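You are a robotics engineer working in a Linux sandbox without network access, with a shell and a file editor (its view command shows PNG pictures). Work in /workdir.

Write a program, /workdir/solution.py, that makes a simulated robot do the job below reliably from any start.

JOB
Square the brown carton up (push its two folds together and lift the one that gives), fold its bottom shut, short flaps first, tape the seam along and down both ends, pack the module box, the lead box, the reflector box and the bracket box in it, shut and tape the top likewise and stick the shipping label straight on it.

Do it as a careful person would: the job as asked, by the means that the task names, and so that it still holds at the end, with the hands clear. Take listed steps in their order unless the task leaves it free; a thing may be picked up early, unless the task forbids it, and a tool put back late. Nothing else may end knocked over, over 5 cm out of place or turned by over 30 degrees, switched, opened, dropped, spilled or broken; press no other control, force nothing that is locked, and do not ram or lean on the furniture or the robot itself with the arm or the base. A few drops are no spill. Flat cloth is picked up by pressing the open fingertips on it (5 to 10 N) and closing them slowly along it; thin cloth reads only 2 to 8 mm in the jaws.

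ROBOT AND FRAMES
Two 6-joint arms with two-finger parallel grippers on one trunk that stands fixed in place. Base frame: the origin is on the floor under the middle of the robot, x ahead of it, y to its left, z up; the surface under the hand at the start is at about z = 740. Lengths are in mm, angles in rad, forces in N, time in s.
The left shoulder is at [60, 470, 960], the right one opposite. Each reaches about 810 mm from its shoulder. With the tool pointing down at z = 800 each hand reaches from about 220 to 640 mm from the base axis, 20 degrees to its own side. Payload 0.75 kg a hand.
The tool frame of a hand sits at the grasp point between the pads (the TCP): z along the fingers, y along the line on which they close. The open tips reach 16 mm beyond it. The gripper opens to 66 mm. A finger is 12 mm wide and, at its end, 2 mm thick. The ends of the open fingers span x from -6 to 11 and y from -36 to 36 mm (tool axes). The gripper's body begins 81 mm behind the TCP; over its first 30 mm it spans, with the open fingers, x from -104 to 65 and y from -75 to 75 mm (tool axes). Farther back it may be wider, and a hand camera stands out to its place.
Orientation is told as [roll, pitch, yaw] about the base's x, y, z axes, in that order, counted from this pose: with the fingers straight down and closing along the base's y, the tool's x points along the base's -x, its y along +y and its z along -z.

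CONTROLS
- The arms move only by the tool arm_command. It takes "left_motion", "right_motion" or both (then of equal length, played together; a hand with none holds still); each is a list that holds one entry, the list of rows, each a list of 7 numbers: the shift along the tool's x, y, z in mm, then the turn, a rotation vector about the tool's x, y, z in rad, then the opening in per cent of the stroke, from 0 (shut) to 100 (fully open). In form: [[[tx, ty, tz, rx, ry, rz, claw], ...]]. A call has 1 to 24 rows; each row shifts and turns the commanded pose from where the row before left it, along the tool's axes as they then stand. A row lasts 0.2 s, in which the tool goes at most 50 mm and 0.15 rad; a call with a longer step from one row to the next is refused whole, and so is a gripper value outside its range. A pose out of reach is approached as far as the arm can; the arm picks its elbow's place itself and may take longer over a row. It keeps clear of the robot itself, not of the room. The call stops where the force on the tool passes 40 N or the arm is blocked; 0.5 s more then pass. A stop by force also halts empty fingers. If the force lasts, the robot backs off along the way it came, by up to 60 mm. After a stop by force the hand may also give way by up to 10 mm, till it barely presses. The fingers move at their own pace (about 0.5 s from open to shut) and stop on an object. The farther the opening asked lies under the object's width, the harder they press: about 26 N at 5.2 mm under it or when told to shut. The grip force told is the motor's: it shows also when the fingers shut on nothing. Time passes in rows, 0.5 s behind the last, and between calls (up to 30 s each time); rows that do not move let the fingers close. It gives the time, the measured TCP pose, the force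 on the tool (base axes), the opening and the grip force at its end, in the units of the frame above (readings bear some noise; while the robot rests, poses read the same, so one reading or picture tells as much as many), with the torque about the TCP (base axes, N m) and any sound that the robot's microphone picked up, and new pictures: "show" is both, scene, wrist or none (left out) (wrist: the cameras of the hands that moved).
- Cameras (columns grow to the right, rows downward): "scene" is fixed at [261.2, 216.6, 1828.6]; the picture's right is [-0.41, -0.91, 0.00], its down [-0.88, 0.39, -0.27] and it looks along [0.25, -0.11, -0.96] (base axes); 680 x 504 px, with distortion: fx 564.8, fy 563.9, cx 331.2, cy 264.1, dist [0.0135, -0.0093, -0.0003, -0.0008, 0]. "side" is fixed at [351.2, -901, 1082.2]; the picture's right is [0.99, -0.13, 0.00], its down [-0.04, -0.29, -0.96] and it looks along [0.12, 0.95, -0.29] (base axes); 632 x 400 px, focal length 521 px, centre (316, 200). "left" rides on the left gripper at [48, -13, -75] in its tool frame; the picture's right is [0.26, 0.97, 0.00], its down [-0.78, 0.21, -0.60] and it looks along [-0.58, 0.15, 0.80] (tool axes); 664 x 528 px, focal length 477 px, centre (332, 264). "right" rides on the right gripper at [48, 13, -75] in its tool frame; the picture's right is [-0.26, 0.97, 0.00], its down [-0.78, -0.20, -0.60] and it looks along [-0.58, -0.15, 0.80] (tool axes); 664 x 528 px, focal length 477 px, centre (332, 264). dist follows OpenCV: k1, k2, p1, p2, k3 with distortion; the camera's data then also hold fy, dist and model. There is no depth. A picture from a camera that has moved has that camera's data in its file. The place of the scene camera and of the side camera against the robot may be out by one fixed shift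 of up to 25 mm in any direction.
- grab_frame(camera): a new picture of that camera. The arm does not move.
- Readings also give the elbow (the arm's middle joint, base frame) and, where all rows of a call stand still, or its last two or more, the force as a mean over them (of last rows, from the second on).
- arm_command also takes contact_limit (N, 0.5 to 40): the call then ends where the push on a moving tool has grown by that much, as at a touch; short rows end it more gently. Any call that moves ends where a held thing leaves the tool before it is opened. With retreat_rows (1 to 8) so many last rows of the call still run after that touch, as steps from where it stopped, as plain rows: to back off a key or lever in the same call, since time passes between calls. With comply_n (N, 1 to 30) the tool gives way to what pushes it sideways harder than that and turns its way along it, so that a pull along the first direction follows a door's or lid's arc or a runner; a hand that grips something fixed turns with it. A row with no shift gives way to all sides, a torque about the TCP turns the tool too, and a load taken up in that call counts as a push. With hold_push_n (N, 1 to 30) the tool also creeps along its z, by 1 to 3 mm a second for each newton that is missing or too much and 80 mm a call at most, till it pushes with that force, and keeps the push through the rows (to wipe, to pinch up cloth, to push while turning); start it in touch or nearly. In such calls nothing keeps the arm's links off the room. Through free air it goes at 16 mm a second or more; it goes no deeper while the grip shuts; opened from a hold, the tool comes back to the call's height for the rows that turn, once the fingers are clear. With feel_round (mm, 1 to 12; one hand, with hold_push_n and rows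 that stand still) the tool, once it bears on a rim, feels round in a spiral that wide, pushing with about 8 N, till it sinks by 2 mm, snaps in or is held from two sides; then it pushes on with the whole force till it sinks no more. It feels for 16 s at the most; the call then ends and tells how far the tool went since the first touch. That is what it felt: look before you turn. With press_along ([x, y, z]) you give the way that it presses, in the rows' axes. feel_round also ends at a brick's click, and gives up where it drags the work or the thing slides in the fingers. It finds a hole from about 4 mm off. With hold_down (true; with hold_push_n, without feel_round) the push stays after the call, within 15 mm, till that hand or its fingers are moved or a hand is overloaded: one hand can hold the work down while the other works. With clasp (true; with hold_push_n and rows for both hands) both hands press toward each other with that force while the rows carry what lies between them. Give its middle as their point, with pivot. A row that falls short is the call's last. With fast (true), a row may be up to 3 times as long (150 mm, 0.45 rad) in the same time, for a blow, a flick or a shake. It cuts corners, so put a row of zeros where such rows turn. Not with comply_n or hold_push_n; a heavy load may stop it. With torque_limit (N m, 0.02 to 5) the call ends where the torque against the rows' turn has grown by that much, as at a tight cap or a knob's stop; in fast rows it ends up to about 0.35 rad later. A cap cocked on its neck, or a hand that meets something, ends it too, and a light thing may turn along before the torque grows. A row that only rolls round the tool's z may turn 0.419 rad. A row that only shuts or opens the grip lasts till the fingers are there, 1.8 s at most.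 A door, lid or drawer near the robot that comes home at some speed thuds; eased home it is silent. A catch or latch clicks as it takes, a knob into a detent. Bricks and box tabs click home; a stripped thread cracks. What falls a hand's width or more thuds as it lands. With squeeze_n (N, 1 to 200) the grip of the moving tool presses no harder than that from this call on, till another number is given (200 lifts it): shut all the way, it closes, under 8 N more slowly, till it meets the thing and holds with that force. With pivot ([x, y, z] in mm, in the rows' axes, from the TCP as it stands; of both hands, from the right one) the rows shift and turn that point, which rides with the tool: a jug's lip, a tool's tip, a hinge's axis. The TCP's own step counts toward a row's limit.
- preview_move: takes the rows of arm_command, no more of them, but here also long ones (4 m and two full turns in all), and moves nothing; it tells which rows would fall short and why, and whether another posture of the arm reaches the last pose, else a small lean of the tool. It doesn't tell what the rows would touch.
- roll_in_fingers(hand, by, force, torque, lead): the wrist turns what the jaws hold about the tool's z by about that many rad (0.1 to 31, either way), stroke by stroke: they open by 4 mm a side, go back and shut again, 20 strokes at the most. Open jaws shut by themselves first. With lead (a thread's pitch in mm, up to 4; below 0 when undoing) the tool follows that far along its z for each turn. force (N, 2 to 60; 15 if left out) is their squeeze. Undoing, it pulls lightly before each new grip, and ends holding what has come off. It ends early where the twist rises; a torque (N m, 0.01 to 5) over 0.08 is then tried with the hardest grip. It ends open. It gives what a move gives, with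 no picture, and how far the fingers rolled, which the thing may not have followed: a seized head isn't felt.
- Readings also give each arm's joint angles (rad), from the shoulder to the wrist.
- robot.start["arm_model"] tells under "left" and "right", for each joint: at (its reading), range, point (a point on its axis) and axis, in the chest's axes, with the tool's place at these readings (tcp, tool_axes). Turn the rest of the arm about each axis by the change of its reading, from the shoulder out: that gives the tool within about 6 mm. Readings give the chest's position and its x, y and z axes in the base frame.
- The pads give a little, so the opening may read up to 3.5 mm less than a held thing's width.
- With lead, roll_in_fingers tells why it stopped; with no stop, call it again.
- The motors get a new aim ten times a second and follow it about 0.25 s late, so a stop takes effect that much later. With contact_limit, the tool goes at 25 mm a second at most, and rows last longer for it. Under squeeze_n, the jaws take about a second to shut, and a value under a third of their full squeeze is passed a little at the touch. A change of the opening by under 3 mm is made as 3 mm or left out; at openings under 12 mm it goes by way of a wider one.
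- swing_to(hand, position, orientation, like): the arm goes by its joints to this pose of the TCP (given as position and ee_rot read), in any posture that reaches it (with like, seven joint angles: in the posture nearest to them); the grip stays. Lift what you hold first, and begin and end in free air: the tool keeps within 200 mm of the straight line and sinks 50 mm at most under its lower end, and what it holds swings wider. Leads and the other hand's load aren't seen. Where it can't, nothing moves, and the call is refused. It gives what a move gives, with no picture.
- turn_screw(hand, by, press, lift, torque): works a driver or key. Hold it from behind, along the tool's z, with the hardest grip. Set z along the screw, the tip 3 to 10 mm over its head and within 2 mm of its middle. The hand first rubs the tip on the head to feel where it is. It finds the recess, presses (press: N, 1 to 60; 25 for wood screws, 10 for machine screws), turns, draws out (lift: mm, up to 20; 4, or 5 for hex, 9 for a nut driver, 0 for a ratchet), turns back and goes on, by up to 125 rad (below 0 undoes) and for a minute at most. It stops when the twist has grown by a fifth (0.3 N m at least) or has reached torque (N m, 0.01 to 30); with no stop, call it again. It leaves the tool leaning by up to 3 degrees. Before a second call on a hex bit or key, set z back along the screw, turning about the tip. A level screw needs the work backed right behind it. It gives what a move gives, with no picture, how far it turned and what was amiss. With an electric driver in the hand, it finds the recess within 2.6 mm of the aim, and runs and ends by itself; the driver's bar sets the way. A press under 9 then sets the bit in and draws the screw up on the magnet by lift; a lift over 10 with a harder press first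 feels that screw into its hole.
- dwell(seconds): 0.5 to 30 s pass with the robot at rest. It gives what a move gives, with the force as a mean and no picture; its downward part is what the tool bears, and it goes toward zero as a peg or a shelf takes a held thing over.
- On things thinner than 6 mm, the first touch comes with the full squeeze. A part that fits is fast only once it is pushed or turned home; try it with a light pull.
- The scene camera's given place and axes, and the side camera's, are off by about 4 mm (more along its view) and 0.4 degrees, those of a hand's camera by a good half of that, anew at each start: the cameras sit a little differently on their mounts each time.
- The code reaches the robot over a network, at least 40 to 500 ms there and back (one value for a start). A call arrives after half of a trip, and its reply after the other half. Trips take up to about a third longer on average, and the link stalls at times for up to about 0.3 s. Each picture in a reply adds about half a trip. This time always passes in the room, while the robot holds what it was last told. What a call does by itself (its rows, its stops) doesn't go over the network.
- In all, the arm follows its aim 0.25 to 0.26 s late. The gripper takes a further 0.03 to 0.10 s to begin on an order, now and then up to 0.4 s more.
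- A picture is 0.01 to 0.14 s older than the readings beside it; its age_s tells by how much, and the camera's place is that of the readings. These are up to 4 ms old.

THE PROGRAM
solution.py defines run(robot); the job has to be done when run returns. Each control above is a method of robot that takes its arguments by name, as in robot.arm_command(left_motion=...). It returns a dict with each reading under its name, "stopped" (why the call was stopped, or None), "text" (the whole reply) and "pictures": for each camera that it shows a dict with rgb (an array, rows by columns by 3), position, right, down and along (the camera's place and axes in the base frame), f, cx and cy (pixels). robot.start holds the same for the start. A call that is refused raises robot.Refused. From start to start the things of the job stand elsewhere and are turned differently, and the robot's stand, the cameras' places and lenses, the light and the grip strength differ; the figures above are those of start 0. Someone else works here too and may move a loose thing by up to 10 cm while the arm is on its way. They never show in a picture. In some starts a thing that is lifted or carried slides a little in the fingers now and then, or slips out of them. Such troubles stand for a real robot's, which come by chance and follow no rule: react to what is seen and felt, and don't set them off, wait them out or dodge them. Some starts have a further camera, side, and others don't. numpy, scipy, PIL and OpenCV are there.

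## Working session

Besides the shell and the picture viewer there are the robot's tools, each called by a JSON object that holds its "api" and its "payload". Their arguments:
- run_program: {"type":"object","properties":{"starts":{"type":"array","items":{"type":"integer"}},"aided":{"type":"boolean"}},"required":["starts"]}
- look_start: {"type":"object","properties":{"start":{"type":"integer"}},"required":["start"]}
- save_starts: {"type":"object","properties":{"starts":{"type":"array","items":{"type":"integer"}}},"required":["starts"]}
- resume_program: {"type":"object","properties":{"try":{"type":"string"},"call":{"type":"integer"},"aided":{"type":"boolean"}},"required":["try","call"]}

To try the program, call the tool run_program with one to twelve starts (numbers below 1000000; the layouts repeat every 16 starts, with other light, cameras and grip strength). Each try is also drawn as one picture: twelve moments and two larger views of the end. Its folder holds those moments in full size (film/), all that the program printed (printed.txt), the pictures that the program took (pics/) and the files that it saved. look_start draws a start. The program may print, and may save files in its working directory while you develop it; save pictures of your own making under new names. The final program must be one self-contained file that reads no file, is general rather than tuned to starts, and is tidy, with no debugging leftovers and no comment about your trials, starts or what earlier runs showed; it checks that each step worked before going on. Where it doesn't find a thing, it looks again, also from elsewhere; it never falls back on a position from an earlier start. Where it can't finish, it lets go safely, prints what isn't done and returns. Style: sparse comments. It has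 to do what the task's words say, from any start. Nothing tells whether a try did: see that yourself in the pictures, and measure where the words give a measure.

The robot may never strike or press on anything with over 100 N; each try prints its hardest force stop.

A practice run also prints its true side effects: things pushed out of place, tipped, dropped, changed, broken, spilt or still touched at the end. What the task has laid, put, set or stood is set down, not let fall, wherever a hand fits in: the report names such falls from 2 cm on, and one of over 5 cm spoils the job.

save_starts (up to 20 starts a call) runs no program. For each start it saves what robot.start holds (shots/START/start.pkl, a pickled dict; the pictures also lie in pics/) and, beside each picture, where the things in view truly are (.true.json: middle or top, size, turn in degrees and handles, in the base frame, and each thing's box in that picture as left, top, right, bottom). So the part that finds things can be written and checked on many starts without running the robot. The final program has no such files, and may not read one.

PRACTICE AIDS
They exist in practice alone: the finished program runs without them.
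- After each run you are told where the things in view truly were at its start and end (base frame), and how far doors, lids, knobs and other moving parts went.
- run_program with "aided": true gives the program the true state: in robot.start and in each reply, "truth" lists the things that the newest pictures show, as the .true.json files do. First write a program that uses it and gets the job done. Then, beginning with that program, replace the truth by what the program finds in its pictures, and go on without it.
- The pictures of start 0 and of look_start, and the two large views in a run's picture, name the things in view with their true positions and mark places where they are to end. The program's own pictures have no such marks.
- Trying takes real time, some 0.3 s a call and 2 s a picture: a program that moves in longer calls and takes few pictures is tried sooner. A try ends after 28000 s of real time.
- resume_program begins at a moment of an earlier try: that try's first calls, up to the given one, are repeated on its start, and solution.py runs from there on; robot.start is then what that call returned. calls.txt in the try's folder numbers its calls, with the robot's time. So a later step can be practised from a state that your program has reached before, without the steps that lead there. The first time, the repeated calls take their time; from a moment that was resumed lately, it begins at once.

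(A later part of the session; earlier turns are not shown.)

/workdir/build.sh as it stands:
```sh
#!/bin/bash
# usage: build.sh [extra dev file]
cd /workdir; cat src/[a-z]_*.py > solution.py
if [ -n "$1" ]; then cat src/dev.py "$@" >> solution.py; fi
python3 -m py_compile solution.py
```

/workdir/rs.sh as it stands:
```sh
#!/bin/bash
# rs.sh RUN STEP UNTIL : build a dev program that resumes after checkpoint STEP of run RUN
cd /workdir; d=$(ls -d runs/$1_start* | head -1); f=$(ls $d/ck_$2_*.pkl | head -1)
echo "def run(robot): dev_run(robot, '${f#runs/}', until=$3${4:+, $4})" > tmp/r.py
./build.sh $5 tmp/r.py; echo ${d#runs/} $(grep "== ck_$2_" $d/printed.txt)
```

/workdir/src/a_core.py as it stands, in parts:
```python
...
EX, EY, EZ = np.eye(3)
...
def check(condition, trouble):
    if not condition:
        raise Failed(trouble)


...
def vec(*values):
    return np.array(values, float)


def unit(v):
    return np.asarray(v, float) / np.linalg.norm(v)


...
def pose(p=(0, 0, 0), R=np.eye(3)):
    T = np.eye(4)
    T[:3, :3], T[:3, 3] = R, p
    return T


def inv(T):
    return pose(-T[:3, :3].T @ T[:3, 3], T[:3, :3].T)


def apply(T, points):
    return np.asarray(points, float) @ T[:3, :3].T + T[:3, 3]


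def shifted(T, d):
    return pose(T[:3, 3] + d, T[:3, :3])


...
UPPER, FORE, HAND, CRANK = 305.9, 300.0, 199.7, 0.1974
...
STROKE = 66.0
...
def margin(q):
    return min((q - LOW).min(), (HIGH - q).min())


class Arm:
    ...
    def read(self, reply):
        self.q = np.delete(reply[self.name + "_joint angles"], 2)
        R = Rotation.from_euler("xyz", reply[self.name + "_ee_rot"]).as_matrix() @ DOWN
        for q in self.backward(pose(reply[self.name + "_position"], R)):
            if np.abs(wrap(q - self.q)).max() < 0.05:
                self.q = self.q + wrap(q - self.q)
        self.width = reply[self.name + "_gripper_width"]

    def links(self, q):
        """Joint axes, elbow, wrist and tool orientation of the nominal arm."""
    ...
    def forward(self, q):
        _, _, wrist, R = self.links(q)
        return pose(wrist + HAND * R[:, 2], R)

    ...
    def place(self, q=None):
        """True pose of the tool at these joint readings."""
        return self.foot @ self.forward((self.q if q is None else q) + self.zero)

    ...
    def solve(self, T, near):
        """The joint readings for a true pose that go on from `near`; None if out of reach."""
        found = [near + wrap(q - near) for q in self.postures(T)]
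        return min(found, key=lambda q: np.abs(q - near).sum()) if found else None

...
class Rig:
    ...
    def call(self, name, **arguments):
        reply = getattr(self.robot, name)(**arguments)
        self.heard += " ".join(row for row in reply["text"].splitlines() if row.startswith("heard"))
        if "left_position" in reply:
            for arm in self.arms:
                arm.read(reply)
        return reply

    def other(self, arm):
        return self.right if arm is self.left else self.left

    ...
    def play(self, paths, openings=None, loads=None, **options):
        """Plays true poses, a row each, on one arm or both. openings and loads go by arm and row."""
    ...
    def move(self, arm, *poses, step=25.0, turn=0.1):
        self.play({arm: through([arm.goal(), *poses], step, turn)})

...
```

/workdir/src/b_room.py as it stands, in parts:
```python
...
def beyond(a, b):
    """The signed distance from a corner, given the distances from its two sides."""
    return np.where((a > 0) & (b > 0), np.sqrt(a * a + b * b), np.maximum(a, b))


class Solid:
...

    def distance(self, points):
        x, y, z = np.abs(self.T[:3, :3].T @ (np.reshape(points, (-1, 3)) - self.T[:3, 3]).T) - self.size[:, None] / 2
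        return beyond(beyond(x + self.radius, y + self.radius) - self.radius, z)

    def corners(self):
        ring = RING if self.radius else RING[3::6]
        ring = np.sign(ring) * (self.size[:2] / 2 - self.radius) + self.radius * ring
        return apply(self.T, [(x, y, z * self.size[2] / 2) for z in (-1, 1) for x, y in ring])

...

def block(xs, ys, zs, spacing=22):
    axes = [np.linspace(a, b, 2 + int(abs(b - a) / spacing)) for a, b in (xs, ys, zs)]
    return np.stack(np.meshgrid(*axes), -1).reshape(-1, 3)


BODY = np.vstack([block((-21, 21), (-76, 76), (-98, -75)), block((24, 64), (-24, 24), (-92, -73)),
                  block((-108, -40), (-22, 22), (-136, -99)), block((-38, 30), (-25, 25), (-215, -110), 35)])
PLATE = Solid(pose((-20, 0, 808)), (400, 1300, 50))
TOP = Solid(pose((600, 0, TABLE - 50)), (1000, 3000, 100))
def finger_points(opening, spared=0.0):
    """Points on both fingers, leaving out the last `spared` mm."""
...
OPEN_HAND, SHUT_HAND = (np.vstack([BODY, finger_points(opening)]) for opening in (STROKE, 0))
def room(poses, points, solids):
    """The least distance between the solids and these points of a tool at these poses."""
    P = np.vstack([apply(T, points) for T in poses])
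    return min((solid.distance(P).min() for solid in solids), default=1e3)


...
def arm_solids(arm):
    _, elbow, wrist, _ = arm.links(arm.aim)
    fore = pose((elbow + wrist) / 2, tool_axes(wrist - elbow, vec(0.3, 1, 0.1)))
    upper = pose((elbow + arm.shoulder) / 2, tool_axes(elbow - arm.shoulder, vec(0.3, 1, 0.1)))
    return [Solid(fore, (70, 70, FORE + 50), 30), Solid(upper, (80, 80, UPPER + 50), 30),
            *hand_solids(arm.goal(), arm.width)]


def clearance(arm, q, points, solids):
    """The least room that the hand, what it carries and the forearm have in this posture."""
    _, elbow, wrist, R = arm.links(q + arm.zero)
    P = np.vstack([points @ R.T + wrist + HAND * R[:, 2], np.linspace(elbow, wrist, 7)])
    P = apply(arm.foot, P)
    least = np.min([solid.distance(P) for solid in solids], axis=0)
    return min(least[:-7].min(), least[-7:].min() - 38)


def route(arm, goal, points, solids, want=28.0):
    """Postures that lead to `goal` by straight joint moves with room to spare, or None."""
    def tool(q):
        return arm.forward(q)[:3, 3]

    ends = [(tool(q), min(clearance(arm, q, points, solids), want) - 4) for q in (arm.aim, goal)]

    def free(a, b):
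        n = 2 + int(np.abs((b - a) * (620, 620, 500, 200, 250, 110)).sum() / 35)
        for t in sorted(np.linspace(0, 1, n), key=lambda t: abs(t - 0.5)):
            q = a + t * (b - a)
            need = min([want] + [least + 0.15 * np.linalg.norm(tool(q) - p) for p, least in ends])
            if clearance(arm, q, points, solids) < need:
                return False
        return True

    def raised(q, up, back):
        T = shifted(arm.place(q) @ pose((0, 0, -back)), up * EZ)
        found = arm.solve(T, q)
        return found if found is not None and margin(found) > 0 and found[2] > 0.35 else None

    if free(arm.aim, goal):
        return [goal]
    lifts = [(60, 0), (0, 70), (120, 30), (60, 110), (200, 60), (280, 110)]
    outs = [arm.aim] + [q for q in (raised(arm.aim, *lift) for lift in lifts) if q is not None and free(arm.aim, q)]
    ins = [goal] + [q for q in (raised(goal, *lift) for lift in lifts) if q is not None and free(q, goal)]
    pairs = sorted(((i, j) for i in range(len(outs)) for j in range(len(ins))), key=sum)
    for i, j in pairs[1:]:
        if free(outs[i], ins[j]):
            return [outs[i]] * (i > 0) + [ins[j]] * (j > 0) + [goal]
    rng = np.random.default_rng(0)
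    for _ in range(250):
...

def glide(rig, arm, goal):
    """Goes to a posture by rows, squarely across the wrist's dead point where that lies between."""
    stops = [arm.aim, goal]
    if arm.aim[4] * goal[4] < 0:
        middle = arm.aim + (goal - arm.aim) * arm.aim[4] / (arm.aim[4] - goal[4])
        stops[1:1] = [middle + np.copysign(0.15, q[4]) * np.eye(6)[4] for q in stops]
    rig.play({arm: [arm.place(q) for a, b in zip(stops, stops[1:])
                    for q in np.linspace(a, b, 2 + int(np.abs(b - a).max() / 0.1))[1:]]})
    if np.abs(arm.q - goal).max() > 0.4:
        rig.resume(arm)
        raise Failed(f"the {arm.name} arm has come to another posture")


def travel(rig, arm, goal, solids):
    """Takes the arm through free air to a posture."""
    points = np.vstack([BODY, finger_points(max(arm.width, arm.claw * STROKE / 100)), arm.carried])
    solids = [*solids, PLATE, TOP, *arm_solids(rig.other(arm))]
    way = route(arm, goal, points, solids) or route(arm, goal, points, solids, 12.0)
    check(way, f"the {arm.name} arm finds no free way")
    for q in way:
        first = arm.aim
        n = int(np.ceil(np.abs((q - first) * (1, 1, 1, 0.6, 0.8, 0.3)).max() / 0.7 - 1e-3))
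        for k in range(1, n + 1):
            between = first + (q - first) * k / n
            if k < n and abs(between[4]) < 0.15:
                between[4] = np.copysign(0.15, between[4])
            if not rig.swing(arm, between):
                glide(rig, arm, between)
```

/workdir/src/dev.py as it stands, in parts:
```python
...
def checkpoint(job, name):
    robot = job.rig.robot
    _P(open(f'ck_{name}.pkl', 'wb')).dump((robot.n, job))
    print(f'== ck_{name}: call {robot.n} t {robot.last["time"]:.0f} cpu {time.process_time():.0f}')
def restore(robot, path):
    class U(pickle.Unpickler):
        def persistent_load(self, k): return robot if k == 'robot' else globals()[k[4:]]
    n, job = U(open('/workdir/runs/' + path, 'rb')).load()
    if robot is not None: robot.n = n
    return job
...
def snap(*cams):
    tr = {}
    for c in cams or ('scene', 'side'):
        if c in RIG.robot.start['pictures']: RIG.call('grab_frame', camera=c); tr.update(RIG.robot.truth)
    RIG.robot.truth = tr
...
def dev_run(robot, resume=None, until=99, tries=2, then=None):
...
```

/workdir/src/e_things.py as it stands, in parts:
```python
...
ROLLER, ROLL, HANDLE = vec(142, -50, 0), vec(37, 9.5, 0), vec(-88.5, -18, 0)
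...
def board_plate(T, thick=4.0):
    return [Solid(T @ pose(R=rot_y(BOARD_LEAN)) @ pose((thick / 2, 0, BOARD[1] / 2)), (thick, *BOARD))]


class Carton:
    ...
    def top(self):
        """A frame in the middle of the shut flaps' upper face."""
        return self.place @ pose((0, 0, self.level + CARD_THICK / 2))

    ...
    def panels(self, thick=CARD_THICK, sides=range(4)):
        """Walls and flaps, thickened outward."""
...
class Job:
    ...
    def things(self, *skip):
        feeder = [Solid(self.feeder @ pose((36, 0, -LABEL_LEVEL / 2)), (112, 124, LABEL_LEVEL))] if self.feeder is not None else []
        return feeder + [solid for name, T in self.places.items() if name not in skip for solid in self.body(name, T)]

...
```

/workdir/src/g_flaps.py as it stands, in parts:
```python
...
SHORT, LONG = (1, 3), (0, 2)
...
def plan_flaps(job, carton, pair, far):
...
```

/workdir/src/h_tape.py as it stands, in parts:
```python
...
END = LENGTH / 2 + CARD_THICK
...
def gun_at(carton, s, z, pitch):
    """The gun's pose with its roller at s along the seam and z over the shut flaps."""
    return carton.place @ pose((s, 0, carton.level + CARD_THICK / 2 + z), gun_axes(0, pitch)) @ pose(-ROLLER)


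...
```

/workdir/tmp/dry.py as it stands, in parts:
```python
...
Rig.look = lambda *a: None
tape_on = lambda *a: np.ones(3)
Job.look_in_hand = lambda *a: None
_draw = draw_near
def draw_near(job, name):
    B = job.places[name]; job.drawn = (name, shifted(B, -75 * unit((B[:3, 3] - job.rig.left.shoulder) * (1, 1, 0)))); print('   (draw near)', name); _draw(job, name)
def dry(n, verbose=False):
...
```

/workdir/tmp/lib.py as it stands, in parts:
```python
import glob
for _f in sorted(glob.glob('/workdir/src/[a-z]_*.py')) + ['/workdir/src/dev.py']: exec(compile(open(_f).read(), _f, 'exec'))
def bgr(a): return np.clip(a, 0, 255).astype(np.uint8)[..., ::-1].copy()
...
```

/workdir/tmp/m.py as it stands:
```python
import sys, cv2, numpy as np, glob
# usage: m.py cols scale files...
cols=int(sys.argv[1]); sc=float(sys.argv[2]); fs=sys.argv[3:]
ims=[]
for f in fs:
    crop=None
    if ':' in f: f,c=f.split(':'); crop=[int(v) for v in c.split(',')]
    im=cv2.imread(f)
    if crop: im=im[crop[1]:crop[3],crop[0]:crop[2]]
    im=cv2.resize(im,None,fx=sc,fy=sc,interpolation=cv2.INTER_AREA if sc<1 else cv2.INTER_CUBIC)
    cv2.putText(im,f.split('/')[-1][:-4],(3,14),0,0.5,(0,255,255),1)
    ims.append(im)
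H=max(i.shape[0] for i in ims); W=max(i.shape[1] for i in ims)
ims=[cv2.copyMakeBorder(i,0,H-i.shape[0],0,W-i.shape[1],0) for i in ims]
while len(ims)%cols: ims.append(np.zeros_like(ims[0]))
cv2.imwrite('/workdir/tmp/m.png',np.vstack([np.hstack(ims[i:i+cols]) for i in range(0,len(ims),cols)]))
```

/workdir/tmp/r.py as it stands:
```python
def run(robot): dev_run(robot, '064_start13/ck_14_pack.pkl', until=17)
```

{"api": "resume_program", "payload": {"try": "064_start13", "call": 601, "aided": true}}

```text
start 13: the program ran to its end; ended at 1705 s after 93 calls; force stops 0; side effects: none; picture: runs/067_start13/film.png
truly, at the start (base frame, mm): brown carton middle [425.0, 55.0, 742.0], turned -90.0 degrees; module box middle [305.0, 272.0, 758.0], turned -105.0 degrees; brown carton inside top [380.0, 55.0, 818.0], turned -90.0 degrees; lead box middle [445.0, 244.0, 755.0], turned 174.0 degrees; reflector box middle [401.0, 463.0, 751.0], turned 10.0 degrees; bracket box middle [419.0, -461.0, 756.0], turned 79.0 degrees; shipping label middle [555.0, 270.0, 815.0], turned -90.0 degrees; brown carton back bottom flap middle [336.0, -95.0, 751.0], turned to 0.0 degrees (shut 90.0, open 0.0); brown carton front bottom flap middle [336.0, 55.0, 742.0], turned to 0.0 degrees (shut 90.0, open 0.0); brown carton right bottom flap middle [340.0, -130.0, 744.0], turned to -0.0 degrees (shut 90.0, open 0.0); brown carton left bottom flap middle [340.0, 90.0, 748.0], turned to 0.0 degrees (shut 90.0, open 0.0); label feeder middle [581.0, 270.0, 777.0], turned -90.0 degrees; brown carton back wall middle [425.0, -95.0, 751.0], turned to 178.0 degrees (shut 90.0, open 0.0); brown carton right wall middle [425.0, -130.0, 744.0], turned to 2.0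 degrees (shut 90.0, open 0.0); brown carton left wall middle [425.0, 90.0, 748.0], turned to 2.0 degrees (shut 90.0, open 0.0); brown carton back top flap middle [514.0, -95.0, 751.0], turned to 0.0 degrees (shut 90.0, open 0.0)
truly, at the end (base frame, mm): brown carton middle [355.0, -71.0, 792.0], turned 140.0 degrees; module box middle [434.0, 21.0, 765.0], turned -40.0 degrees; brown carton inside top [404.0, -12.0, 748.0], turned 140.0 degrees; lead box middle [380.0, -38.0, 758.0], turned 50.0 degrees; reflector box middle [383.0, -33.0, 784.0], turned 52.0 degrees; bracket box middle [385.0, -35.0, 811.0], turned -129.0 degrees; shipping label middle [555.0, 270.0, 815.0], turned -90.0 degrees; brown carton front top flap middle [334.0, -96.0, 863.0], turned to -58.8 degrees (shut 90.0, open 0.0); brown carton left top flap middle [458.0, -58.0, 844.0], turned to 82.6 degrees (shut 90.0, open 0.0); brown carton front bottom flap middle [379.0, -42.0, 742.0], turned to 90.0 degrees (shut 90.0, open 0.0); brown carton left wall middle [488.0, -82.0, 792.0], turned to 88.1 degrees (shut 90.0, open 0.0); brown carton right top flap middle [345.0, 38.0, 844.0], turned to 82.4 degrees (shut 90.0, open 0.0); brown carton left bottom flap middle [458.0, -58.0, 745.0], turned to 89.7 degrees (shut 90.0, open 0.0); red tape gun middle [463.0, -306.0, 769.0], turned 0.0 degrees; brown carton right wall middle [316.0, 61.0, 792.0], turned to 88.1 degrees (shut 90.0, open 0.0); brown carton right bottom flap middle [346.0, 37.0, 745.0], turned to 89.7 degrees (shut 90.0, open 0.0)
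truly, parts that move: brown carton back bottom flap turns from 90 (shut) to 0 (open) degrees: 0 at the start, 0 to 90 on the way, 90 at the end; brown carton front bottom flap turns from 90 (shut) to 0 (open) degrees: 0 at the start, 0 to 90.1 on the way, 90 at the end; brown carton right bottom flap turns from 90 (shut) to 0 (open) degrees: -0 at the start, -0 to 89.8 on the way, 89.7 at the end; brown carton left bottom flap turns from 90 (shut) to 0 (open) degrees: 0 at the start, 0 to 89.8 on the way, 89.7 at the end; brown carton back wall turns from 90 (shut) to 0 (open) degrees: 178 at the start, 91.7 to 178 on the way, 91.9 at the end; brown carton right wall turns from 90 (shut) to 0 (open) degrees: 2 at the start, 2 to 88.3 on the way, 88.1 at the end; brown carton left wall turns from 90 (shut) to 0 (open) degrees: 2 at the start, 2 to 88.3 on the way, 88.1 at the end; brown carton back top flap turns from 90 (shut) to 0 (open) degrees: 0 at the start, -58 to 0 on the way, -57.6 at the end
  survey [606] [406.  34.] az -9 103 th 90 short 0 long -58 | true [([395.0, -43.0, 792.0], 170.0, 90)]
  glance [614] | true [406.  33. 792.] az -10 axis [  0   0 100] th 88 bb=90 bt=-58 fb=90 ft=-60
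  survey [624] [404.  -4.] az -51 103 th 90 short 0 long -58 | true [([345.0, -54.0, 792.0], 128.0, 90)]
  glance [632] | true [404.  -5. 792.] az -52 axis [  0   0 100] th 88 bt=-57 ft=-59 lb=90 rb=90
== ck_15_fold_short_flaps: call 648 t 1531 cpu 6
  survey [655] [406.  -7.] az -51 103 th 90 short 88 long -58 | true [([347.0, -57.0, 792.0], 128.0, 90)]
  glance [665] | true [406.  -8. 792.] az -52 axis [  0   0 100] th 88 bb=90 bt=-57 fb=90 ft=-59 lt=83 rt=83
  survey [674] [402.  -9.] az -39 103 th 90 short 88 long -58 | true [([355.0, -71.0, 792.0], 140.0, 90)]
fold long flaps: the left arm finds no free way
  survey [688] [402.  -9.] az -39 103 th 90 short 88 long -58 | true [([355.0, -71.0, 792.0], 140.0, 90)]
fold long flaps: the left arm finds no free way
GAVE UP the left arm finds no free way ['fold_long_flaps:1707', 'fold_flaps:1671', 'go:1148', 'travel:598', 'check:20']
== ck_failed: call 694 t 1705 cpu 121
end [694]
```

```bash
cd /workdir && cat > tmp/t1.py <<'E'
exec(open('/workdir/tmp/lib.py').read())
job = restore(None, '067_start13/ck_failed.pkl'); rig = job.rig
sides, first, plans = plan_flaps(job, job.carton, LONG, 91.)
for arm, (g, q) in plans.items():
    T = arm.place(q); print(arm.name, g, np.degrees(q), T[:3, 3], T[:3, 2], T[:3, 0], 'from', np.degrees(arm.aim))
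    for d in ((0, 0), (60, 0), (0, 70), (120, 30)):
        p = arm.solve(shifted(T @ pose((0, 0, -d[1])), d[0] * EZ), q)
        if p is None: print(d, None); continue
        print(d, round(margin(p), 2), [(n, round(clearance(arm, p, SHUT_HAND, S))) for n, S in (('things', job.things()), ('board', board_plate(job.board, 120.)), ('carton', job.carton.panels()), ('plate', [PLATE]), ('top', [TOP]))])
E
python tmp/t1.py
```

```text
right (50, 45, array([0., 1., 0.])) [ 26.3  40.6 122.1 -80.8 -79.1  25.4] [ 316.7 -134.9  844.5] [-0.2  1.  -0.1] [-0.1 -0.1 -1. ] from [ 18.4  30.6 126.1 -89.3 -81.3  31.7]
(0, 0) 0.45 [('things', 41), ('board', 320), ('carton', 18), ('plate', 76), ('top', 46)]
(60, 0) 0.48 [('things', 99), ('board', 340), ('carton', 8), ('plate', 101), ('top', 106)]
(0, 70) 0.39 [('things', 15), ('board', 310), ('carton', 50), ('plate', 90), ('top', 53)]
(120, 30) 0.46 [('things', 135), ('board', 366), ('carton', 73), ('plate', 151), ('top', 169)]
left (50, 45, array([0., 1., 0.])) [ 23.6  46.9 101.2 -65.7 -68.7  21.2] [486.5 116.9 844.5] [ 0.2 -1.  -0.1] [ 0.1  0.1 -1. ] from [-51.7 -22.1 108.4   0.   93.7 -51.7]
(0, 0) 0.4 [('things', 15), ('board', 199), ('carton', 18), ('plate', 210), ('top', 46)]
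(60, 0) 0.56 [('things', 41), ('board', 229), ('carton', 8), ('plate', 221), ('top', 106)]
(0, 70) 0.48 [('things', 11), ('board', 237), ('carton', 50), ('plate', 200), ('top', 53)]
(120, 30) 0.69 [('things', 99), ('board', 271), ('carton', 73), ('plate', 239), ('top', 169)]
```

```bash
cd /workdir && python - <<'E'
s=open('src/b_room.py').read()
old=s[s.index("def clearance(arm, q, points, solids):"):s.index("def glide(")]
new='''def clearance(arm, q, points, solids):
    """The least room that the hand, what it carries and the forearm have in this posture."""
    _, elbow, wrist, R = arm.links(q + arm.zero)
    P = np.vstack([points @ R.T + wrist + HAND * R[:, 2], np.linspace(elbow, wrist, 7)])
    least = distances(solids, apply(arm.foot, P))
    return min(least[:-7].min(), least[-7:].min() - 38)


def displaced(arm, q, shift, back=0.0):
    found = arm.solve(shifted(arm.place(q) @ pose((0, 0, -back)), shift), q)
    fits = found is not None and margin(found) > 0 and found[2] > 0.35 and np.abs(found - q).max() < 1.2
    return found if fits else None


def escape(arm, q, room_at, want):
    """Postures that lead from q out of a tight place, in small steps toward more room."""
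    way, shifts = [q], [18 * unit(d) for d in block((-1, 1), (-1, 1), (0, 1), 1.1) if d.any()]
    while len(way) < 9 and room_at(way[-1]) < want:
        steps = [step for step in (displaced(arm, way[-1], shift) for shift in shifts) if step is not None]
        best = max(steps, key=room_at, default=way[-1])
        if room_at(best) < room_at(way[-1]) + 0.5:
            break
        way.append(best)
    return way


def route(arm, start, goal, room_at, want, tries):
    """Postures that lead from start to goal by straight joint moves with room to spare, or None."""
    def tool(q):
        return arm.forward(q)[:3, 3]

    ends = [(tool(q), min(room_at(q), want) - 4) for q in (start, goal)]

    def free(a, b):
        n = 2 + int(np.abs((b - a) * (620, 620, 500, 200, 250, 110)).sum() / 35)
        for t in sorted(np.linspace(0, 1, n), key=lambda t: abs(t - 0.5)):
            q = a + t * (b - a)
            if room_at(q) < min([want] + [least + 0.15 * np.linalg.norm(tool(q) - p) for p, least in ends]):
                return False
        return True

    if free(start, goal):
        return [goal]
    lifts = [(60, 0), (0, 70), (120, 30), (60, 110), (200, 60), (280, 110)]
    outs, ins = ([end] + [q for q in (displaced(arm, end, up * EZ, back) for up, back in lifts) if q is not None and free(end, q)]
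                 for end in (start, goal))
    pairs = sorted(((i, j) for i in range(len(outs)) for j in range(len(ins))), key=sum)
    for i, j in pairs[1:]:
        if free(outs[i], ins[j]):
            return [outs[i]] * (i > 0) + [ins[j]] * (j > 0) + [goal]
    rng = np.random.default_rng(0)
    for _ in range(tries):
        a, b = outs[rng.integers(len(outs))], ins[rng.integers(len(ins))]
        via = a + rng.uniform(0.2, 0.8, 6) * (b - a) + rng.normal(0, 0.3, 6) - vec(0, 0.3, 0, 0, 0, 0)
        if margin(via) > 0.05 and via[2] > 0.4 and free(a, via) and free(via, b):
            return [a, via, b, goal]
    return None


'''
s=s.replace(old,new)
old=s[s.index("def travel(rig, arm, goal, solids):"):s.index("        first = arm.aim\n        n = int(np.ceil")]
new='''def travel(rig, arm, goal, solids):
    """Takes the arm through free air to a posture."""
    points = np.vstack([BODY, finger_points(max(arm.width, arm.claw * STROKE / 100)), arm.carried])
    solids = [*solids, PLATE, TOP, *arm_solids(rig.other(arm))]

    def room_at(q):
        return clearance(arm, q, points, solids)

    for loose, want, tries in ((-1e3, 28, 0), (40, 28, 150), (40, 12, 250)):
        out, into = (escape(arm, q, room_at, loose) for q in (arm.aim, goal))
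        way = route(arm, out[-1], into[-1], room_at, want, tries)
        if way:
            break
    check(way, f"the {arm.name} arm finds no free way")
    if out[1:]:
        rig.play({arm: [arm.place(q) for q in out[1:]]})
    for q in way:
'''
s=s.replace(old,new)
s=s.rstrip('\n')+'''
    if into[1:]:
        rig.play({arm: [arm.place(q) for q in into[-2::-1]]})
'''
old=s[s.index("    def distance(self, points):"):s.index("    def corners(self):")]
s=s.replace(old,"")
s=s.replace('''def block(xs, ys, zs, spacing=22):''','''def distances(solids, points):
    """For each point, its signed distance from the nearest solid."""
    T, half = np.array([s.T for s in solids], np.float32), np.array([s.size / 2 for s in solids], np.float32)
    radius = np.array([[s.radius] for s in solids], np.float32)
    local = T[:, :3, :3].transpose(0, 2, 1) @ (np.float32(points).reshape(-1, 3).T - T[:, :3, 3:])
    x, y, z = (np.abs(local) - half[..., None]).transpose(1, 0, 2)
    return beyond(beyond(x + radius, y + radius) - radius, z).min(0)


def block(xs, ys, zs, spacing=22):''')
s=s.replace('''    P = np.vstack([apply(T, points) for T in poses])
    return min((solid.distance(P).min() for solid in solids), default=1e3)''','''    return float(distances(solids, np.vstack([apply(T, points) for T in poses])).min())''')
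open('src/b_room.py','w').write(s)
E
grep -n "\.distance(" src/*.py tmp/dry.py tmp/dbg.py; python -c "
import numpy as np
exec(open('/workdir/tmp/lib.py').read())
print(block((-1, 1), (-1, 1), (0, 1), 1.1))" | wc -l
```

```text
tmp/dry.py:15:                if name in BOXES and Solid(P, JOB.sizes[name]).distance(T[:3, 3]) < 8 and s.open[a.name]: w = np.abs(T[:3, 1] @ P[:3, :3]) @ JOB.sizes[name]
18
```

```bash
cd /workdir && sed -i 's/Solid(P, JOB.sizes\[name\]).distance(T\[:3, 3\]) < 8/distances([Solid(P, JOB.sizes[name])], T[:3, 3])[0] < 8/' tmp/dry.py && ./rs.sh 067 15 17 && time python tmp/dry.py 13
```

```text
067_start13 == ck_15_fold_short_flaps: call 648 t 1531 cpu 6
  2 open_flat 0.9s 47 calls [468.  55.] az 0 lying th 45 short 0 long 0
  3 stand_up 0.3s 15 calls [428.  15.] az -90 177 th 57 short 0 long 0
  4 make_square 0.4s 13 calls [400.  15.] az 69 177 th 90 short 0 long 0
  5 fold_short_flaps 0.8s 18 calls [400.  15.] az 69 177 th 90 short 88 long 0
  6 fold_long_flaps 8.0s 38 calls [399. -10.] az -36 177 th 90 short 88 long 52
  7 tape_seam 1.0s 66 calls [399. -10.] az -36 177 th 90 short 88 long 90
13 FAILED 8 turn_over () the carton is not turned over ['turn_over:247', 'check:20'] [399.  38.] az -10 177 th 90 short 88 long 90
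real	0m14.630s
user	0m13.671s
sys	0m0.463s
```

{"api": "resume_program", "payload": {"try": "067_start13", "call": 648, "aided": true}}

```text
start 13: the program ran to its end; ended at 1628 s after 48 calls; force stops 0; side effects: none; picture: runs/068_start13/film.png
truly, at the start (base frame, mm): brown carton middle [425.0, 55.0, 742.0], turned -90.0 degrees; module box middle [305.0, 272.0, 758.0], turned -105.0 degrees; brown carton inside top [380.0, 55.0, 818.0], turned -90.0 degrees; lead box middle [445.0, 244.0, 755.0], turned 174.0 degrees; reflector box middle [401.0, 463.0, 751.0], turned 10.0 degrees; bracket box middle [419.0, -461.0, 756.0], turned 79.0 degrees; shipping label middle [555.0, 270.0, 815.0], turned -90.0 degrees; brown carton back bottom flap middle [336.0, -95.0, 751.0], turned to 0.0 degrees (shut 90.0, open 0.0); brown carton front bottom flap middle [336.0, 55.0, 742.0], turned to 0.0 degrees (shut 90.0, open 0.0); brown carton right bottom flap middle [340.0, -130.0, 744.0], turned to -0.0 degrees (shut 90.0, open 0.0); brown carton left bottom flap middle [340.0, 90.0, 748.0], turned to 0.0 degrees (shut 90.0, open 0.0); label feeder middle [581.0, 270.0, 777.0], turned -90.0 degrees; brown carton back wall middle [425.0, -95.0, 751.0], turned to 178.0 degrees (shut 90.0, open 0.0); brown carton right wall middle [425.0, -130.0, 744.0], turned to 2.0 degrees (shut 90.0, open 0.0); brown carton left wall middle [425.0, 90.0, 748.0], turned to 2.0 degrees (shut 90.0, open 0.0); brown carton back top flap middle [514.0, -95.0, 751.0], turned to 0.0 degrees (shut 90.0, open 0.0)
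truly, at the end (base frame, mm): brown carton middle [354.0, -71.0, 792.0], turned 140.0 degrees; module box middle [434.0, 21.0, 765.0], turned -41.0 degrees; brown carton inside top [403.0, -12.0, 748.0], turned 140.0 degrees; lead box middle [380.0, -37.0, 758.0], turned 50.0 degrees; reflector box middle [382.0, -33.0, 784.0], turned 51.0 degrees; bracket box middle [385.0, -35.0, 811.0], turned -129.0 degrees; shipping label middle [555.0, 270.0, 815.0], turned -90.0 degrees; brown carton front top flap middle [333.0, -96.0, 863.0], turned to -58.6 degrees (shut 90.0, open 0.0); brown carton left top flap middle [458.0, -59.0, 844.0], turned to 82.6 degrees (shut 90.0, open 0.0); brown carton front bottom flap middle [379.0, -42.0, 742.0], turned to 90.0 degrees (shut 90.0, open 0.0); brown carton left wall middle [488.0, -82.0, 792.0], turned to 88.1 degrees (shut 90.0, open 0.0); brown carton right top flap middle [346.0, 38.0, 844.0], turned to 82.5 degrees (shut 90.0, open 0.0); brown carton left bottom flap middle [457.0, -58.0, 745.0], turned to 89.7 degrees (shut 90.0, open 0.0); red tape gun middle [463.0, -306.0, 769.0], turned 0.0 degrees; brown carton right wall middle [316.0, 61.0, 792.0], turned to 88.1 degrees (shut 90.0, open 0.0); brown carton right bottom flap middle [346.0, 38.0, 745.0], turned to 89.7 degrees (shut 90.0, open 0.0)
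truly, parts that move: brown carton back bottom flap turns from 90 (shut) to 0 (open) degrees: 0 at the start, 0 to 90 on the way, 90 at the end; brown carton front bottom flap turns from 90 (shut) to 0 (open) degrees: 0 at the start, 0 to 90.1 on the way, 90 at the end; brown carton right bottom flap turns from 90 (shut) to 0 (open) degrees: -0 at the start, -0 to 89.8 on the way, 89.7 at the end; brown carton left bottom flap turns from 90 (shut) to 0 (open) degrees: 0 at the start, 0 to 89.8 on the way, 89.7 at the end; brown carton back wall turns from 90 (shut) to 0 (open) degrees: 178 at the start, 91.7 to 178 on the way, 91.9 at the end; brown carton right wall turns from 90 (shut) to 0 (open) degrees: 2 at the start, 2 to 88.3 on the way, 88.1 at the end; brown carton left wall turns from 90 (shut) to 0 (open) degrees: 2 at the start, 2 to 88.3 on the way, 88.1 at the end; brown carton back top flap turns from 90 (shut) to 0 (open) degrees: 0 at the start, -58 to 0 on the way, -57.6 at the end
  survey [655] [406.  -7.] az -51 103 th 90 short 88 long -58 | true [([347.0, -57.0, 792.0], 128.0, 90)]
  glance [665] | true [406.  -8. 792.] az -52 axis [  0   0 100] th 88 bb=90 bt=-57 fb=90 ft=-59 lt=83 rt=83
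  survey [674] [401.  -9.] az -39 103 th 90 short 88 long -58 | true [([354.0, -71.0, 792.0], 140.0, 90)]
fold long flaps: the left arm finds no free way
  survey [689] [402.  -9.] az -39 103 th 90 short 88 long -58 | true [([354.0, -71.0, 792.0], 140.0, 90)]
fold long flaps: the left arm finds no free way
GAVE UP the left arm finds no free way ['fold_long_flaps:1734', 'fold_flaps:1698', 'go:1175', 'travel:621', 'check:20']
== ck_failed: call 696 t 1628 cpu 27
end [696]
```

```bash
cd /workdir && cat > tmp/t1.py <<'E'
exec(open('/workdir/tmp/lib.py').read())
job = restore(None, '068_start13/ck_failed.pkl'); rig = job.rig
sides, first, plans = plan_flaps(job, job.carton, LONG, 91.)
arm = rig.left; goal = plans[arm][1]
groups = dict(things=job.things(), board=board_plate(job.board, 120.), carton=job.carton.panels(), plate=[PLATE], top=[TOP], other=arm_solids(rig.right))
solids = sum(groups.values(), [])
room_at = lambda q: clearance(arm, q, SHUT_HAND, solids)
for q in escape(arm, goal, room_at, 40):
    print(arm.place(q)[:3, 3], [(n, round(clearance(arm, q, SHUT_HAND, S))) for n, S in groups.items()])
print(room_at(arm.aim))
E
python tmp/t1.py
```

```text
[487.  116.7 844.5] [('things', 15), ('board', 198), ('carton', 18), ('plate', 211), ('top', 46), ('other', 308)]
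232.57803
```

```bash
cd /workdir && python - <<'E'
s=open('src/b_room.py').read()
old=s[s.index("def escape(arm, q, room_at, want):"):s.index("def route(")]
new='''def escape(arm, q, room_at, want):
    """Postures that lead from q out of a tight place by its widest passage."""
    steps = [tuple(d) for d in block((-1, 1), (-1, 1), (0, 1), 1.1)]
    ahead, seen = [(room_at(q), room_at(q), (0, 0, 0), [q])], {(0, 0, 0)}
    while ahead and len(seen) < 900:
        ahead.sort(key=lambda node: node[0] + 0.1 * node[1])
        least, here, cell, way = ahead.pop()
        if here >= want:
            return way
        for near in {tuple(np.add(cell, step)) for step in steps} - seen:
            seen.add(near)
            found = displaced(arm, q, 12 * vec(*near))
            there = 0 if found is None else room_at(found)
            if there > min(6, least - 2) and found is not None:
                ahead.append((min(least, there), there, near, way + [found]))
    return [q]


'''
s=s.replace(old,new)
open('src/b_room.py','w').write(s)
s=open('tmp/dry.py').read()
s=s.replace("tape_on = lambda *a: np.ones(3)","""tape_on = lambda *a: np.ones(3)
def seam_taped(job):
    job.n_seam = getattr(job, 'n_seam', 0) + 1
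    return 0.0 if job.n_seam == 3 else 1.0""")
open('tmp/dry.py','w').write(s)
E
time python tmp/t1.py; time python tmp/dry.py 13 | tail -12;  ./rs.sh 067 15 17
```

```text
[487.  116.7 844.5] [('things', 15), ('board', 198), ('carton', 18), ('plate', 211), ('top', 46), ('other', 308)]
[475.  128.7 844.5] [('things', 13), ('board', 211), ('carton', 19), ('plate', 202), ('top', 46), ('other', 312)]
[463.  140.7 844.5] [('things', 24), ('board', 224), ('carton', 21), ('plate', 190), ('top', 46), ('other', 318)]
[451.  152.7 844.5] [('things', 24), ('board', 238), ('carton', 22), ('plate', 178), ('top', 46), ('other', 324)]
[439.  164.7 844.5] [('things', 26), ('board', 252), ('carton', 25), ('plate', 166), ('top', 46), ('other', 331)]
[451.  176.7 856.5] [('things', 32), ('board', 252), ('carton', 31), ('plate', 180), ('top', 58), ('other', 344)]
[439.  188.7 856.5] [('things', 38), ('board', 266), ('carton', 32), ('plate', 168), ('top', 58), ('other', 352)]
[439.  200.7 856.5] [('things', 38), ('board', 272), ('carton', 40), ('plate', 168), ('top', 58), ('other', 363)]
[439.  212.7 868.5] [('things', 42), ('board', 282), ('carton', 43), ('plate', 169), ('top', 70), ('other', 373)]
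232.57803
  8 turn_over 1.6s 42 calls [399.  38.] az -10 103 th 90 short 0 long 0
  9 spread_flaps 0.3s 18 calls [399.  38.] az -10 103 th 90 short 0 long -50
  10 pack 0.4s 18 calls [399.  38.] az -10 103 th 90 short 0 long -50
  11 shove_module 0.2s 11 calls [399.  38.] az -10 103 th 90 short 0 long -50
  12 pack 0.9s 37 calls [399.  14.] az -15 103 th 90 short 0 long -50
  13 pack 0.3s 21 calls [399.  14.] az -15 103 th 90 short 0 long -50
  14 pack 0.4s 21 calls [399.  14.] az -15 103 th 90 short 0 long -50
  15 fold_short_flaps 1.8s 38 calls [399. -10.] az -55 103 th 90 short 88 long -50
  16 fold_long_flaps 4.0s 34 calls [399. -10.] az -36 103 th 90 short 88 long 52
  17 tape_seam 0.7s 66 calls [399. -10.] az -36 103 th 90 short 88 long 90
  18 stick_label 0.0s 5 calls [399. -10.] az -36 103 th 90 short 88 long 90
13 ok 510 calls [399. -10.] az -36 103 th 90 short 88 long 90 {'mod': array([ 0., 44.]), 'lea': array([  0., -36.]), 'ref': array([  0., -30.]), 'bra': array([  0., -30.])}
067_start13 == ck_15_fold_short_flaps: call 648 t 1531 cpu 6
real	0m0.725s
user	0m0.854s
sys	0m0.064s

real	0m19.756s
user	0m19.518s
sys	0m0.423s
```

{"api": "resume_program", "payload": {"try": "067_start13", "call": 648, "aided": true}}

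```text
start 13: the program ran to its end; ended at 1942 s after 158 calls; force stops 0; side effects: wp gun is still touched; picture: runs/069_start13/film.png
truly, at the start (base frame, mm): brown carton middle [425.0, 55.0, 742.0], turned -90.0 degrees; module box middle [305.0, 272.0, 758.0], turned -105.0 degrees; brown carton inside top [380.0, 55.0, 818.0], turned -90.0 degrees; lead box middle [445.0, 244.0, 755.0], turned 174.0 degrees; reflector box middle [401.0, 463.0, 751.0], turned 10.0 degrees; bracket box middle [419.0, -461.0, 756.0], turned 79.0 degrees; shipping label middle [555.0, 270.0, 815.0], turned -90.0 degrees; brown carton back bottom flap middle [336.0, -95.0, 751.0], turned to 0.0 degrees (shut 90.0, open 0.0); brown carton front bottom flap middle [336.0, 55.0, 742.0], turned to 0.0 degrees (shut 90.0, open 0.0); brown carton right bottom flap middle [340.0, -130.0, 744.0], turned to -0.0 degrees (shut 90.0, open 0.0); brown carton left bottom flap middle [340.0, 90.0, 748.0], turned to 0.0 degrees (shut 90.0, open 0.0); label feeder middle [581.0, 270.0, 777.0], turned -90.0 degrees; brown carton back wall middle [425.0, -95.0, 751.0], turned to 178.0 degrees (shut 90.0, open 0.0); brown carton right wall middle [425.0, -130.0, 744.0], turned to 2.0 degrees (shut 90.0, open 0.0); brown carton left wall middle [425.0, 90.0, 748.0], turned to 2.0 degrees (shut 90.0, open 0.0); brown carton back top flap middle [514.0, -95.0, 751.0], turned to 0.0 degrees (shut 90.0, open 0.0)
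truly, at the end (base frame, mm): brown carton middle [353.0, -70.0, 792.0], turned 140.0 degrees; module box middle [436.0, 20.0, 765.0], turned -40.0 degrees; brown carton inside top [403.0, -11.0, 748.0], turned 140.0 degrees; lead box middle [379.0, -36.0, 758.0], turned 50.0 degrees; reflector box middle [382.0, -32.0, 784.0], turned 51.0 degrees; bracket box middle [385.0, -34.0, 811.0], turned -130.0 degrees; shipping label middle [555.0, 270.0, 815.0], turned -90.0 degrees; red tape gun middle [236.0, 66.0, 951.0], turned -10.0 degrees; brown carton back top flap middle [428.0, 19.0, 843.0], turned to 90.3 degrees (shut 90.0, open 0.0); brown carton back wall middle [452.0, 48.0, 792.0], turned to 90.0 degrees (shut 90.0, open 0.0); brown carton right top flap middle [346.0, 37.0, 839.0], turned to 90.0 degrees (shut 90.0, open 0.0); brown carton left top flap middle [459.0, -58.0, 839.0], turned to 90.0 degrees (shut 90.0, open 0.0); brown carton front top flap middle [378.0, -40.0, 843.0], turned to 90.2 degrees (shut 90.0, open 0.0); brown carton back bottom flap middle [428.0, 19.0, 742.0], turned to 90.0 degrees (shut 90.0, open 0.0); brown carton right wall middle [317.0, 61.0, 792.0], turned to 90.0 degrees (shut 90.0, open 0.0); brown carton left wall middle [489.0, -82.0, 792.0], turned to 90.0 degrees (shut 90.0, open 0.0)
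truly, parts that move: brown carton back bottom flap turns from 90 (shut) to 0 (open) degrees: 0 at the start, 0 to 90.1 on the way, 90 at the end; brown carton front bottom flap turns from 90 (shut) to 0 (open) degrees: 0 at the start, 0 to 90 on the way, 90 at the end; brown carton right bottom flap turns from 90 (shut) to 0 (open) degrees: -0 at the start, -0 to 89.7 on the way, 89.7 at the end; brown carton left bottom flap turns from 90 (shut) to 0 (open) degrees: 0 at the start, 0 to 89.7 on the way, 89.7 at the end; brown carton back wall turns from 90 (shut) to 0 (open) degrees: 178 at the start, 89.9 to 178 on the way, 90 at the end; brown carton right wall turns from 90 (shut) to 0 (open) degrees: 2 at the start, 2 to 90.1 on the way, 90 at the end; brown carton left wall turns from 90 (shut) to 0 (open) degrees: 2 at the start, 2 to 90.1 on the way, 90 at the end; brown carton back top flap turns from 90 (shut) to 0 (open) degrees: 0 at the start, -57.5 to 90.3 on the way, 90.3 at the end
  survey [655] [406.  -7.] az -51 103 th 90 short 88 long -58 | true [([347.0, -57.0, 792.0], 128.0, 90)]
  glance [665] | true [406.  -8. 792.] az -52 axis [  0   0 100] th 88 bb=90 bt=-57 fb=90 ft=-59 lt=83 rt=83
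  survey [674] [402.  -8.] az -39 103 th 90 short 88 long -58 | true [([354.0, -70.0, 792.0], 140.0, 90)]
  glance [689] | true [402. -10. 792.] az -40 axis [  0   0 100] th 88 bb=90 bt=-57 fb=90 ft=-59 lt=83 rt=82
== ck_16_fold_long_flaps: call 698 t 1734 cpu 7
  survey [705] [402.  -9.] az -40 103 th 90 short 88 long 48 | true [([353.0, -69.0, 792.0], 140.0, 90)]
  glance [709] | true [402. -10. 792.] az -40 axis [  0   0 100] th 90 bb=90 bt=50 fb=90 ft=49 lb=90 lt=87 rt=87
  glance [720] | true [402. -10. 792.] az -40 axis [  0   0 100] th 90 bt=50 fb=90 ft=49 lt=87 rb=90 rt=87
   #724 swing_to REFUSED it found no way there; nothing moved
   #727 arm_command: heard: rip, rip, snap, rip
   #728 arm_command: heard: rip, rip, rip
   #740 arm_command: heard: rip, rip
   #741 arm_command: heard: rip, rip
   #742 arm_command: heard: rip, snap, rip
   #745 arm_command: heard: snap
   #749 swing_to REFUSED it found no way there; nothing moved
  survey [763] [403.  -9.] az -40 103 th 90 short 88 long 67 | true [([353.0, -69.0, 792.0], 140.0, 90)]
tape seam: the tape does not run along the seam and down both ends
  survey [764] [403.  -9.] az -40 103 th 90 short 88 long 65 | true [([353.0, -69.0, 792.0], 140.0, 90)]
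  glance [767] | true [403. -10. 792.] az -40 axis [  0   0 100] th 90 bb=90 bt=90 fb=90 ft=90 lb=90 lt=90 rt=90
  glance [776] | true [403. -10. 792.] az -40 axis [  0   0 100] th 90 bt=90 fb=90 ft=90 lt=90 rb=90 rt=90
   #780 swing_to REFUSED it found no way there; nothing moved
   #783 arm_command: heard: rip, rip
   #784 arm_command: heard: snap, rip, rip
   #796 arm_command: heard: rip, rip, rip
   #797 arm_command: heard: rip, rip
   #798 arm_command: heard: snap
tape seam: the tape is not cut
GAVE UP the tape is not cut ['tape_seam:2090', 'lay_tape:2048', 'check:20']
== ck_failed: call 803 t 1942 cpu 11
end [803]
```

```bash
cd /workdir && ls runs/069_start13/pics runs/069_start13/film | tr '\n' ' '; sed -n '722,748p' runs/069_start13/calls.txt | tr '\n' ';'; P=runs/069_start13/pics; python tmp/m.py 3 1.3 $(ls $P/*_scene.png | tail -6 | head -5 | sed 's/$/:230,190,520,400/') $(ls $P/*_side.png | tail -1):150,60,440,270
```

```text
runs/069_start13/film: 00_1527s.png 01_1539s.png 02_1556s.png 03_1597s.png 04_1700s.png 05_1744s.png 06_1749s.png 07_1769s.png 08_1858s.png 09_1862s.png 10_1880s.png 11_1942s.png  runs/069_start13/pics: 726_scene.json 726_scene.png 736_scene.json 736_scene.png 745_scene.json 745_scene.png 760_scene.json 760_scene.png 777_scene.json 777_scene.png 781_scene.json 781_scene.png 792_scene.json 792_scene.png 837_scene.json 837_scene.png 838_scene.json 838_scene.png 841_scene.json 841_scene.png 850_scene.json 850_scene.png 722 1774.8 s swing_to;723 1776.2 s swing_to;724 1778.0 s swing_to;725 1781.3 s arm_command;726 1783.2 s swing_to;727 1788.0 s arm_command;728 1793.3 s arm_command;729 1794.5 s arm_command;730 1795.5 s arm_command;731 1797.0 s arm_command;732 1798.3 s swing_to;733 1799.6 s swing_to;734 1801.0 s swing_to;735 1802.4 s swing_to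;736 1803.2 s arm_command;737 1804.6 s arm_command;738 1805.8 s arm_command;739 1806.8 s arm_command;740 1811.1 s arm_command;741 1815.1 s arm_command;742 1818.7 s arm_command;743 1823.1 s arm_command;744 1824.9 s arm_command;745 1826.1 s arm_command;746 1828.1 s arm_command;747 1829.8 s arm_command;748 1830.8 s arm_command;ls: cannot access 'runs/069_start13/pics/*_side.png': No such file or directory
[ WARN:0@0.069] global loadsave.cpp:275 findDecoder imread_(''): can't open/read file: check file path/integrity
Traceback (most recent call last):
  File "/workdir/tmp/m.py", line 9, in <module>
    if crop: im=im[crop[1]:crop[3],crop[0]:crop[2]]
                ~~^^^^^^^^^^^^^^^^^^^^^^^^^^^^^^^^^
TypeError: 'NoneType' object is not subscriptable
```

View /workdir/tmp/m.png

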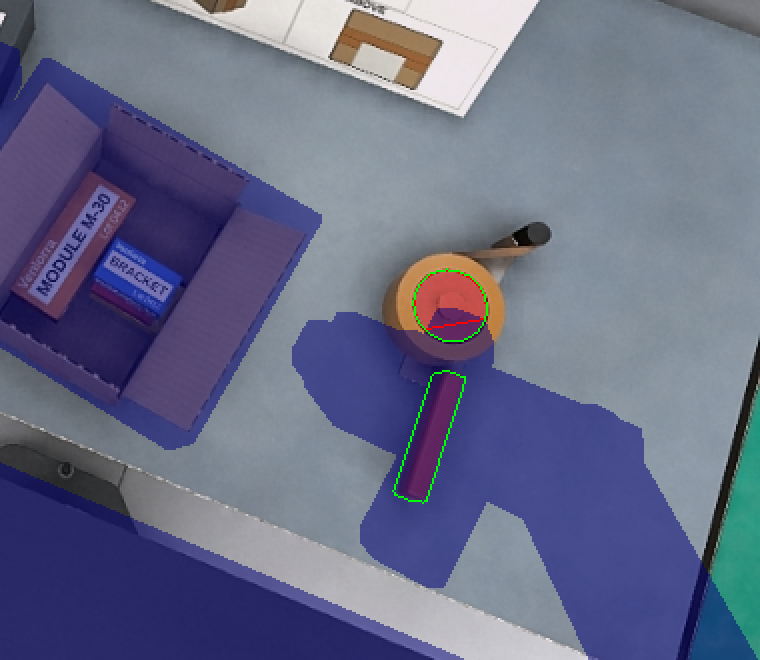

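```bash
cd /workdir && python - <<'E'
s=open('src/dev.py').read()
s=s.replace("""        if c in RIG.robot.start['pictures']: RIG.call('grab_frame', camera=c); tr.update(RIG.robot.truth)""","""        try: RIG.call('grab_frame', camera=c); tr.update(RIG.robot.truth)
        except RIG.robot.Refused: pass""")
open('src/dev.py','w').write(s)
E
P=runs/069_start13; python tmp/m.py 3 1.5 $P/pics/837_scene.png:230,190,520,400 $P/film/08_1858s.png $P/film/11_1942s.png:150,150,440,360; python -c "
from PIL import Image; print(Image.open('/workdir/runs/069_start13/film/08_1858s.png').size)"; python tmp/m.py 2 2 $P/pics/837_scene.png:230,190,520,400 $P/film/11_1942s.png:230,190,520,400
```

```text
(640, 400)
```

View /workdir/tmp/m.png

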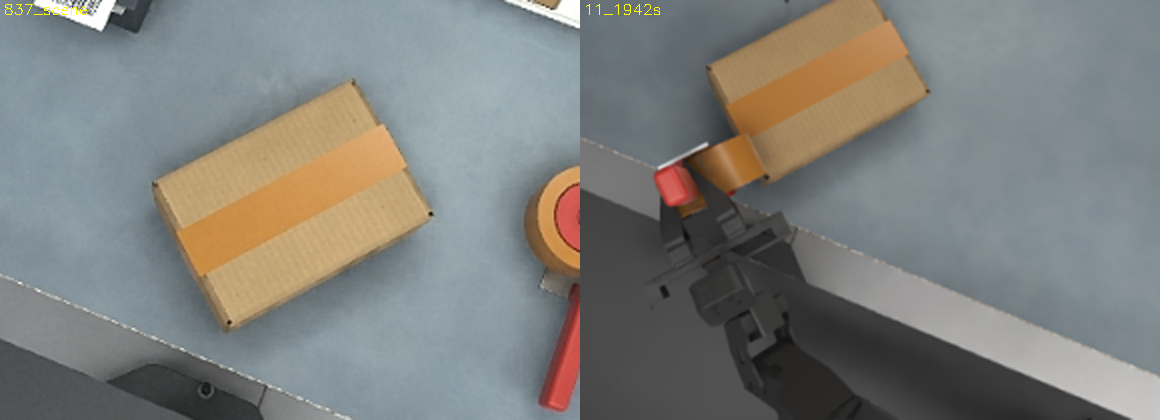

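```bash
cd /workdir && cat > tmp/x1.py <<'E'
_roll = roll_along
def true_roller(job):
    snap('side'); t = RIG.robot.truth.get('red tape gun')
    E = RIG.right.place() @ inv(job.held[RIG.right][1]); top = job.carton.top()
    return apply(inv(top) @ E, ROLLER), t and apply(inv(top), t['centre']) - apply(inv(top), E[:3, 3])
def roll_along(job, steps):
    rig = job.rig; R = rig.right; c = job.carton; hold = job.held[R][1]
    checkpoint(job, 'ready')
    def at(): return apply(inv(c.top()) @ R.place() @ inv(hold), ROLLER)
    def free(a, b, speed, chunk=6):
        a, b = vec(*a), vec(*b); n = int(np.ceil(max(np.linalg.norm((b - a)[:2]), abs(b - a)[2] * 2) / chunk)); m = max(1, int(round(chunk / speed / 0.2)))
        for k in range(n):
            rig.heard = ''
            _roll(job, [(*(a + (b - a) * (k + (j + 1) / m) / n), 0, 0) for j in range(m)])
            if 'snap' in rig.heard: print('  SNAP at', at(), 'pitch', (a + (b - a) * (k + 1) / n)[2]); return True
        print('  no snap till', at())
    def stick(s, pitch):
        rig.move(R, gun_at(c, s + 20, 40, pitch) @ hold, step=10)
        _roll(job, [(s + 20, z, pitch, 0, 0) for z in (30, 22, 16, 13)] + [(s + 20, 10, pitch, 0, 6)] * 2 + [(x, 10, pitch, 0, 6) for x in np.linspace(s + 20, s, 8)] + [(s, 12, pitch, 0, f) for f in (4, 2, 0)])
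        print('stuck', true_roller(job))
    rig.move(R, gun_at(c, END + 36, 40, 110) @ hold, step=12)
    print('B slow forward, pitch 85'); stick(85, 85); free((85, 12, 85), (85, 20, 85), 5)
    if not free((85, 20, 85), (15, 20, 85), 5): free((15, 20, 85), (15, 140, 85), 30, 12)
    print('A slow up'); stick(70, 85)
    if not free((70, 12, 85), (70, 70, 85), 5): free((70, 70, 85), (70, 180, 85), 40, 16)
    print('C fast forward, pitch 50'); stick(85, 50); free((85, 12, 50), (85, 20, 50), 5)
    if not free((85, 20, 50), (25, 20, 50), 40, 8): free((25, 20, 50), (25, 160, 50), 40, 16)
    raise SystemExit
def run(robot):
    try: dev_run(robot, '069_start13/ck_16_fold_long_flaps.pkl', until=17)
    except SystemExit: pass
E
./build.sh tmp/x1.py
```

```text
(no output)
```

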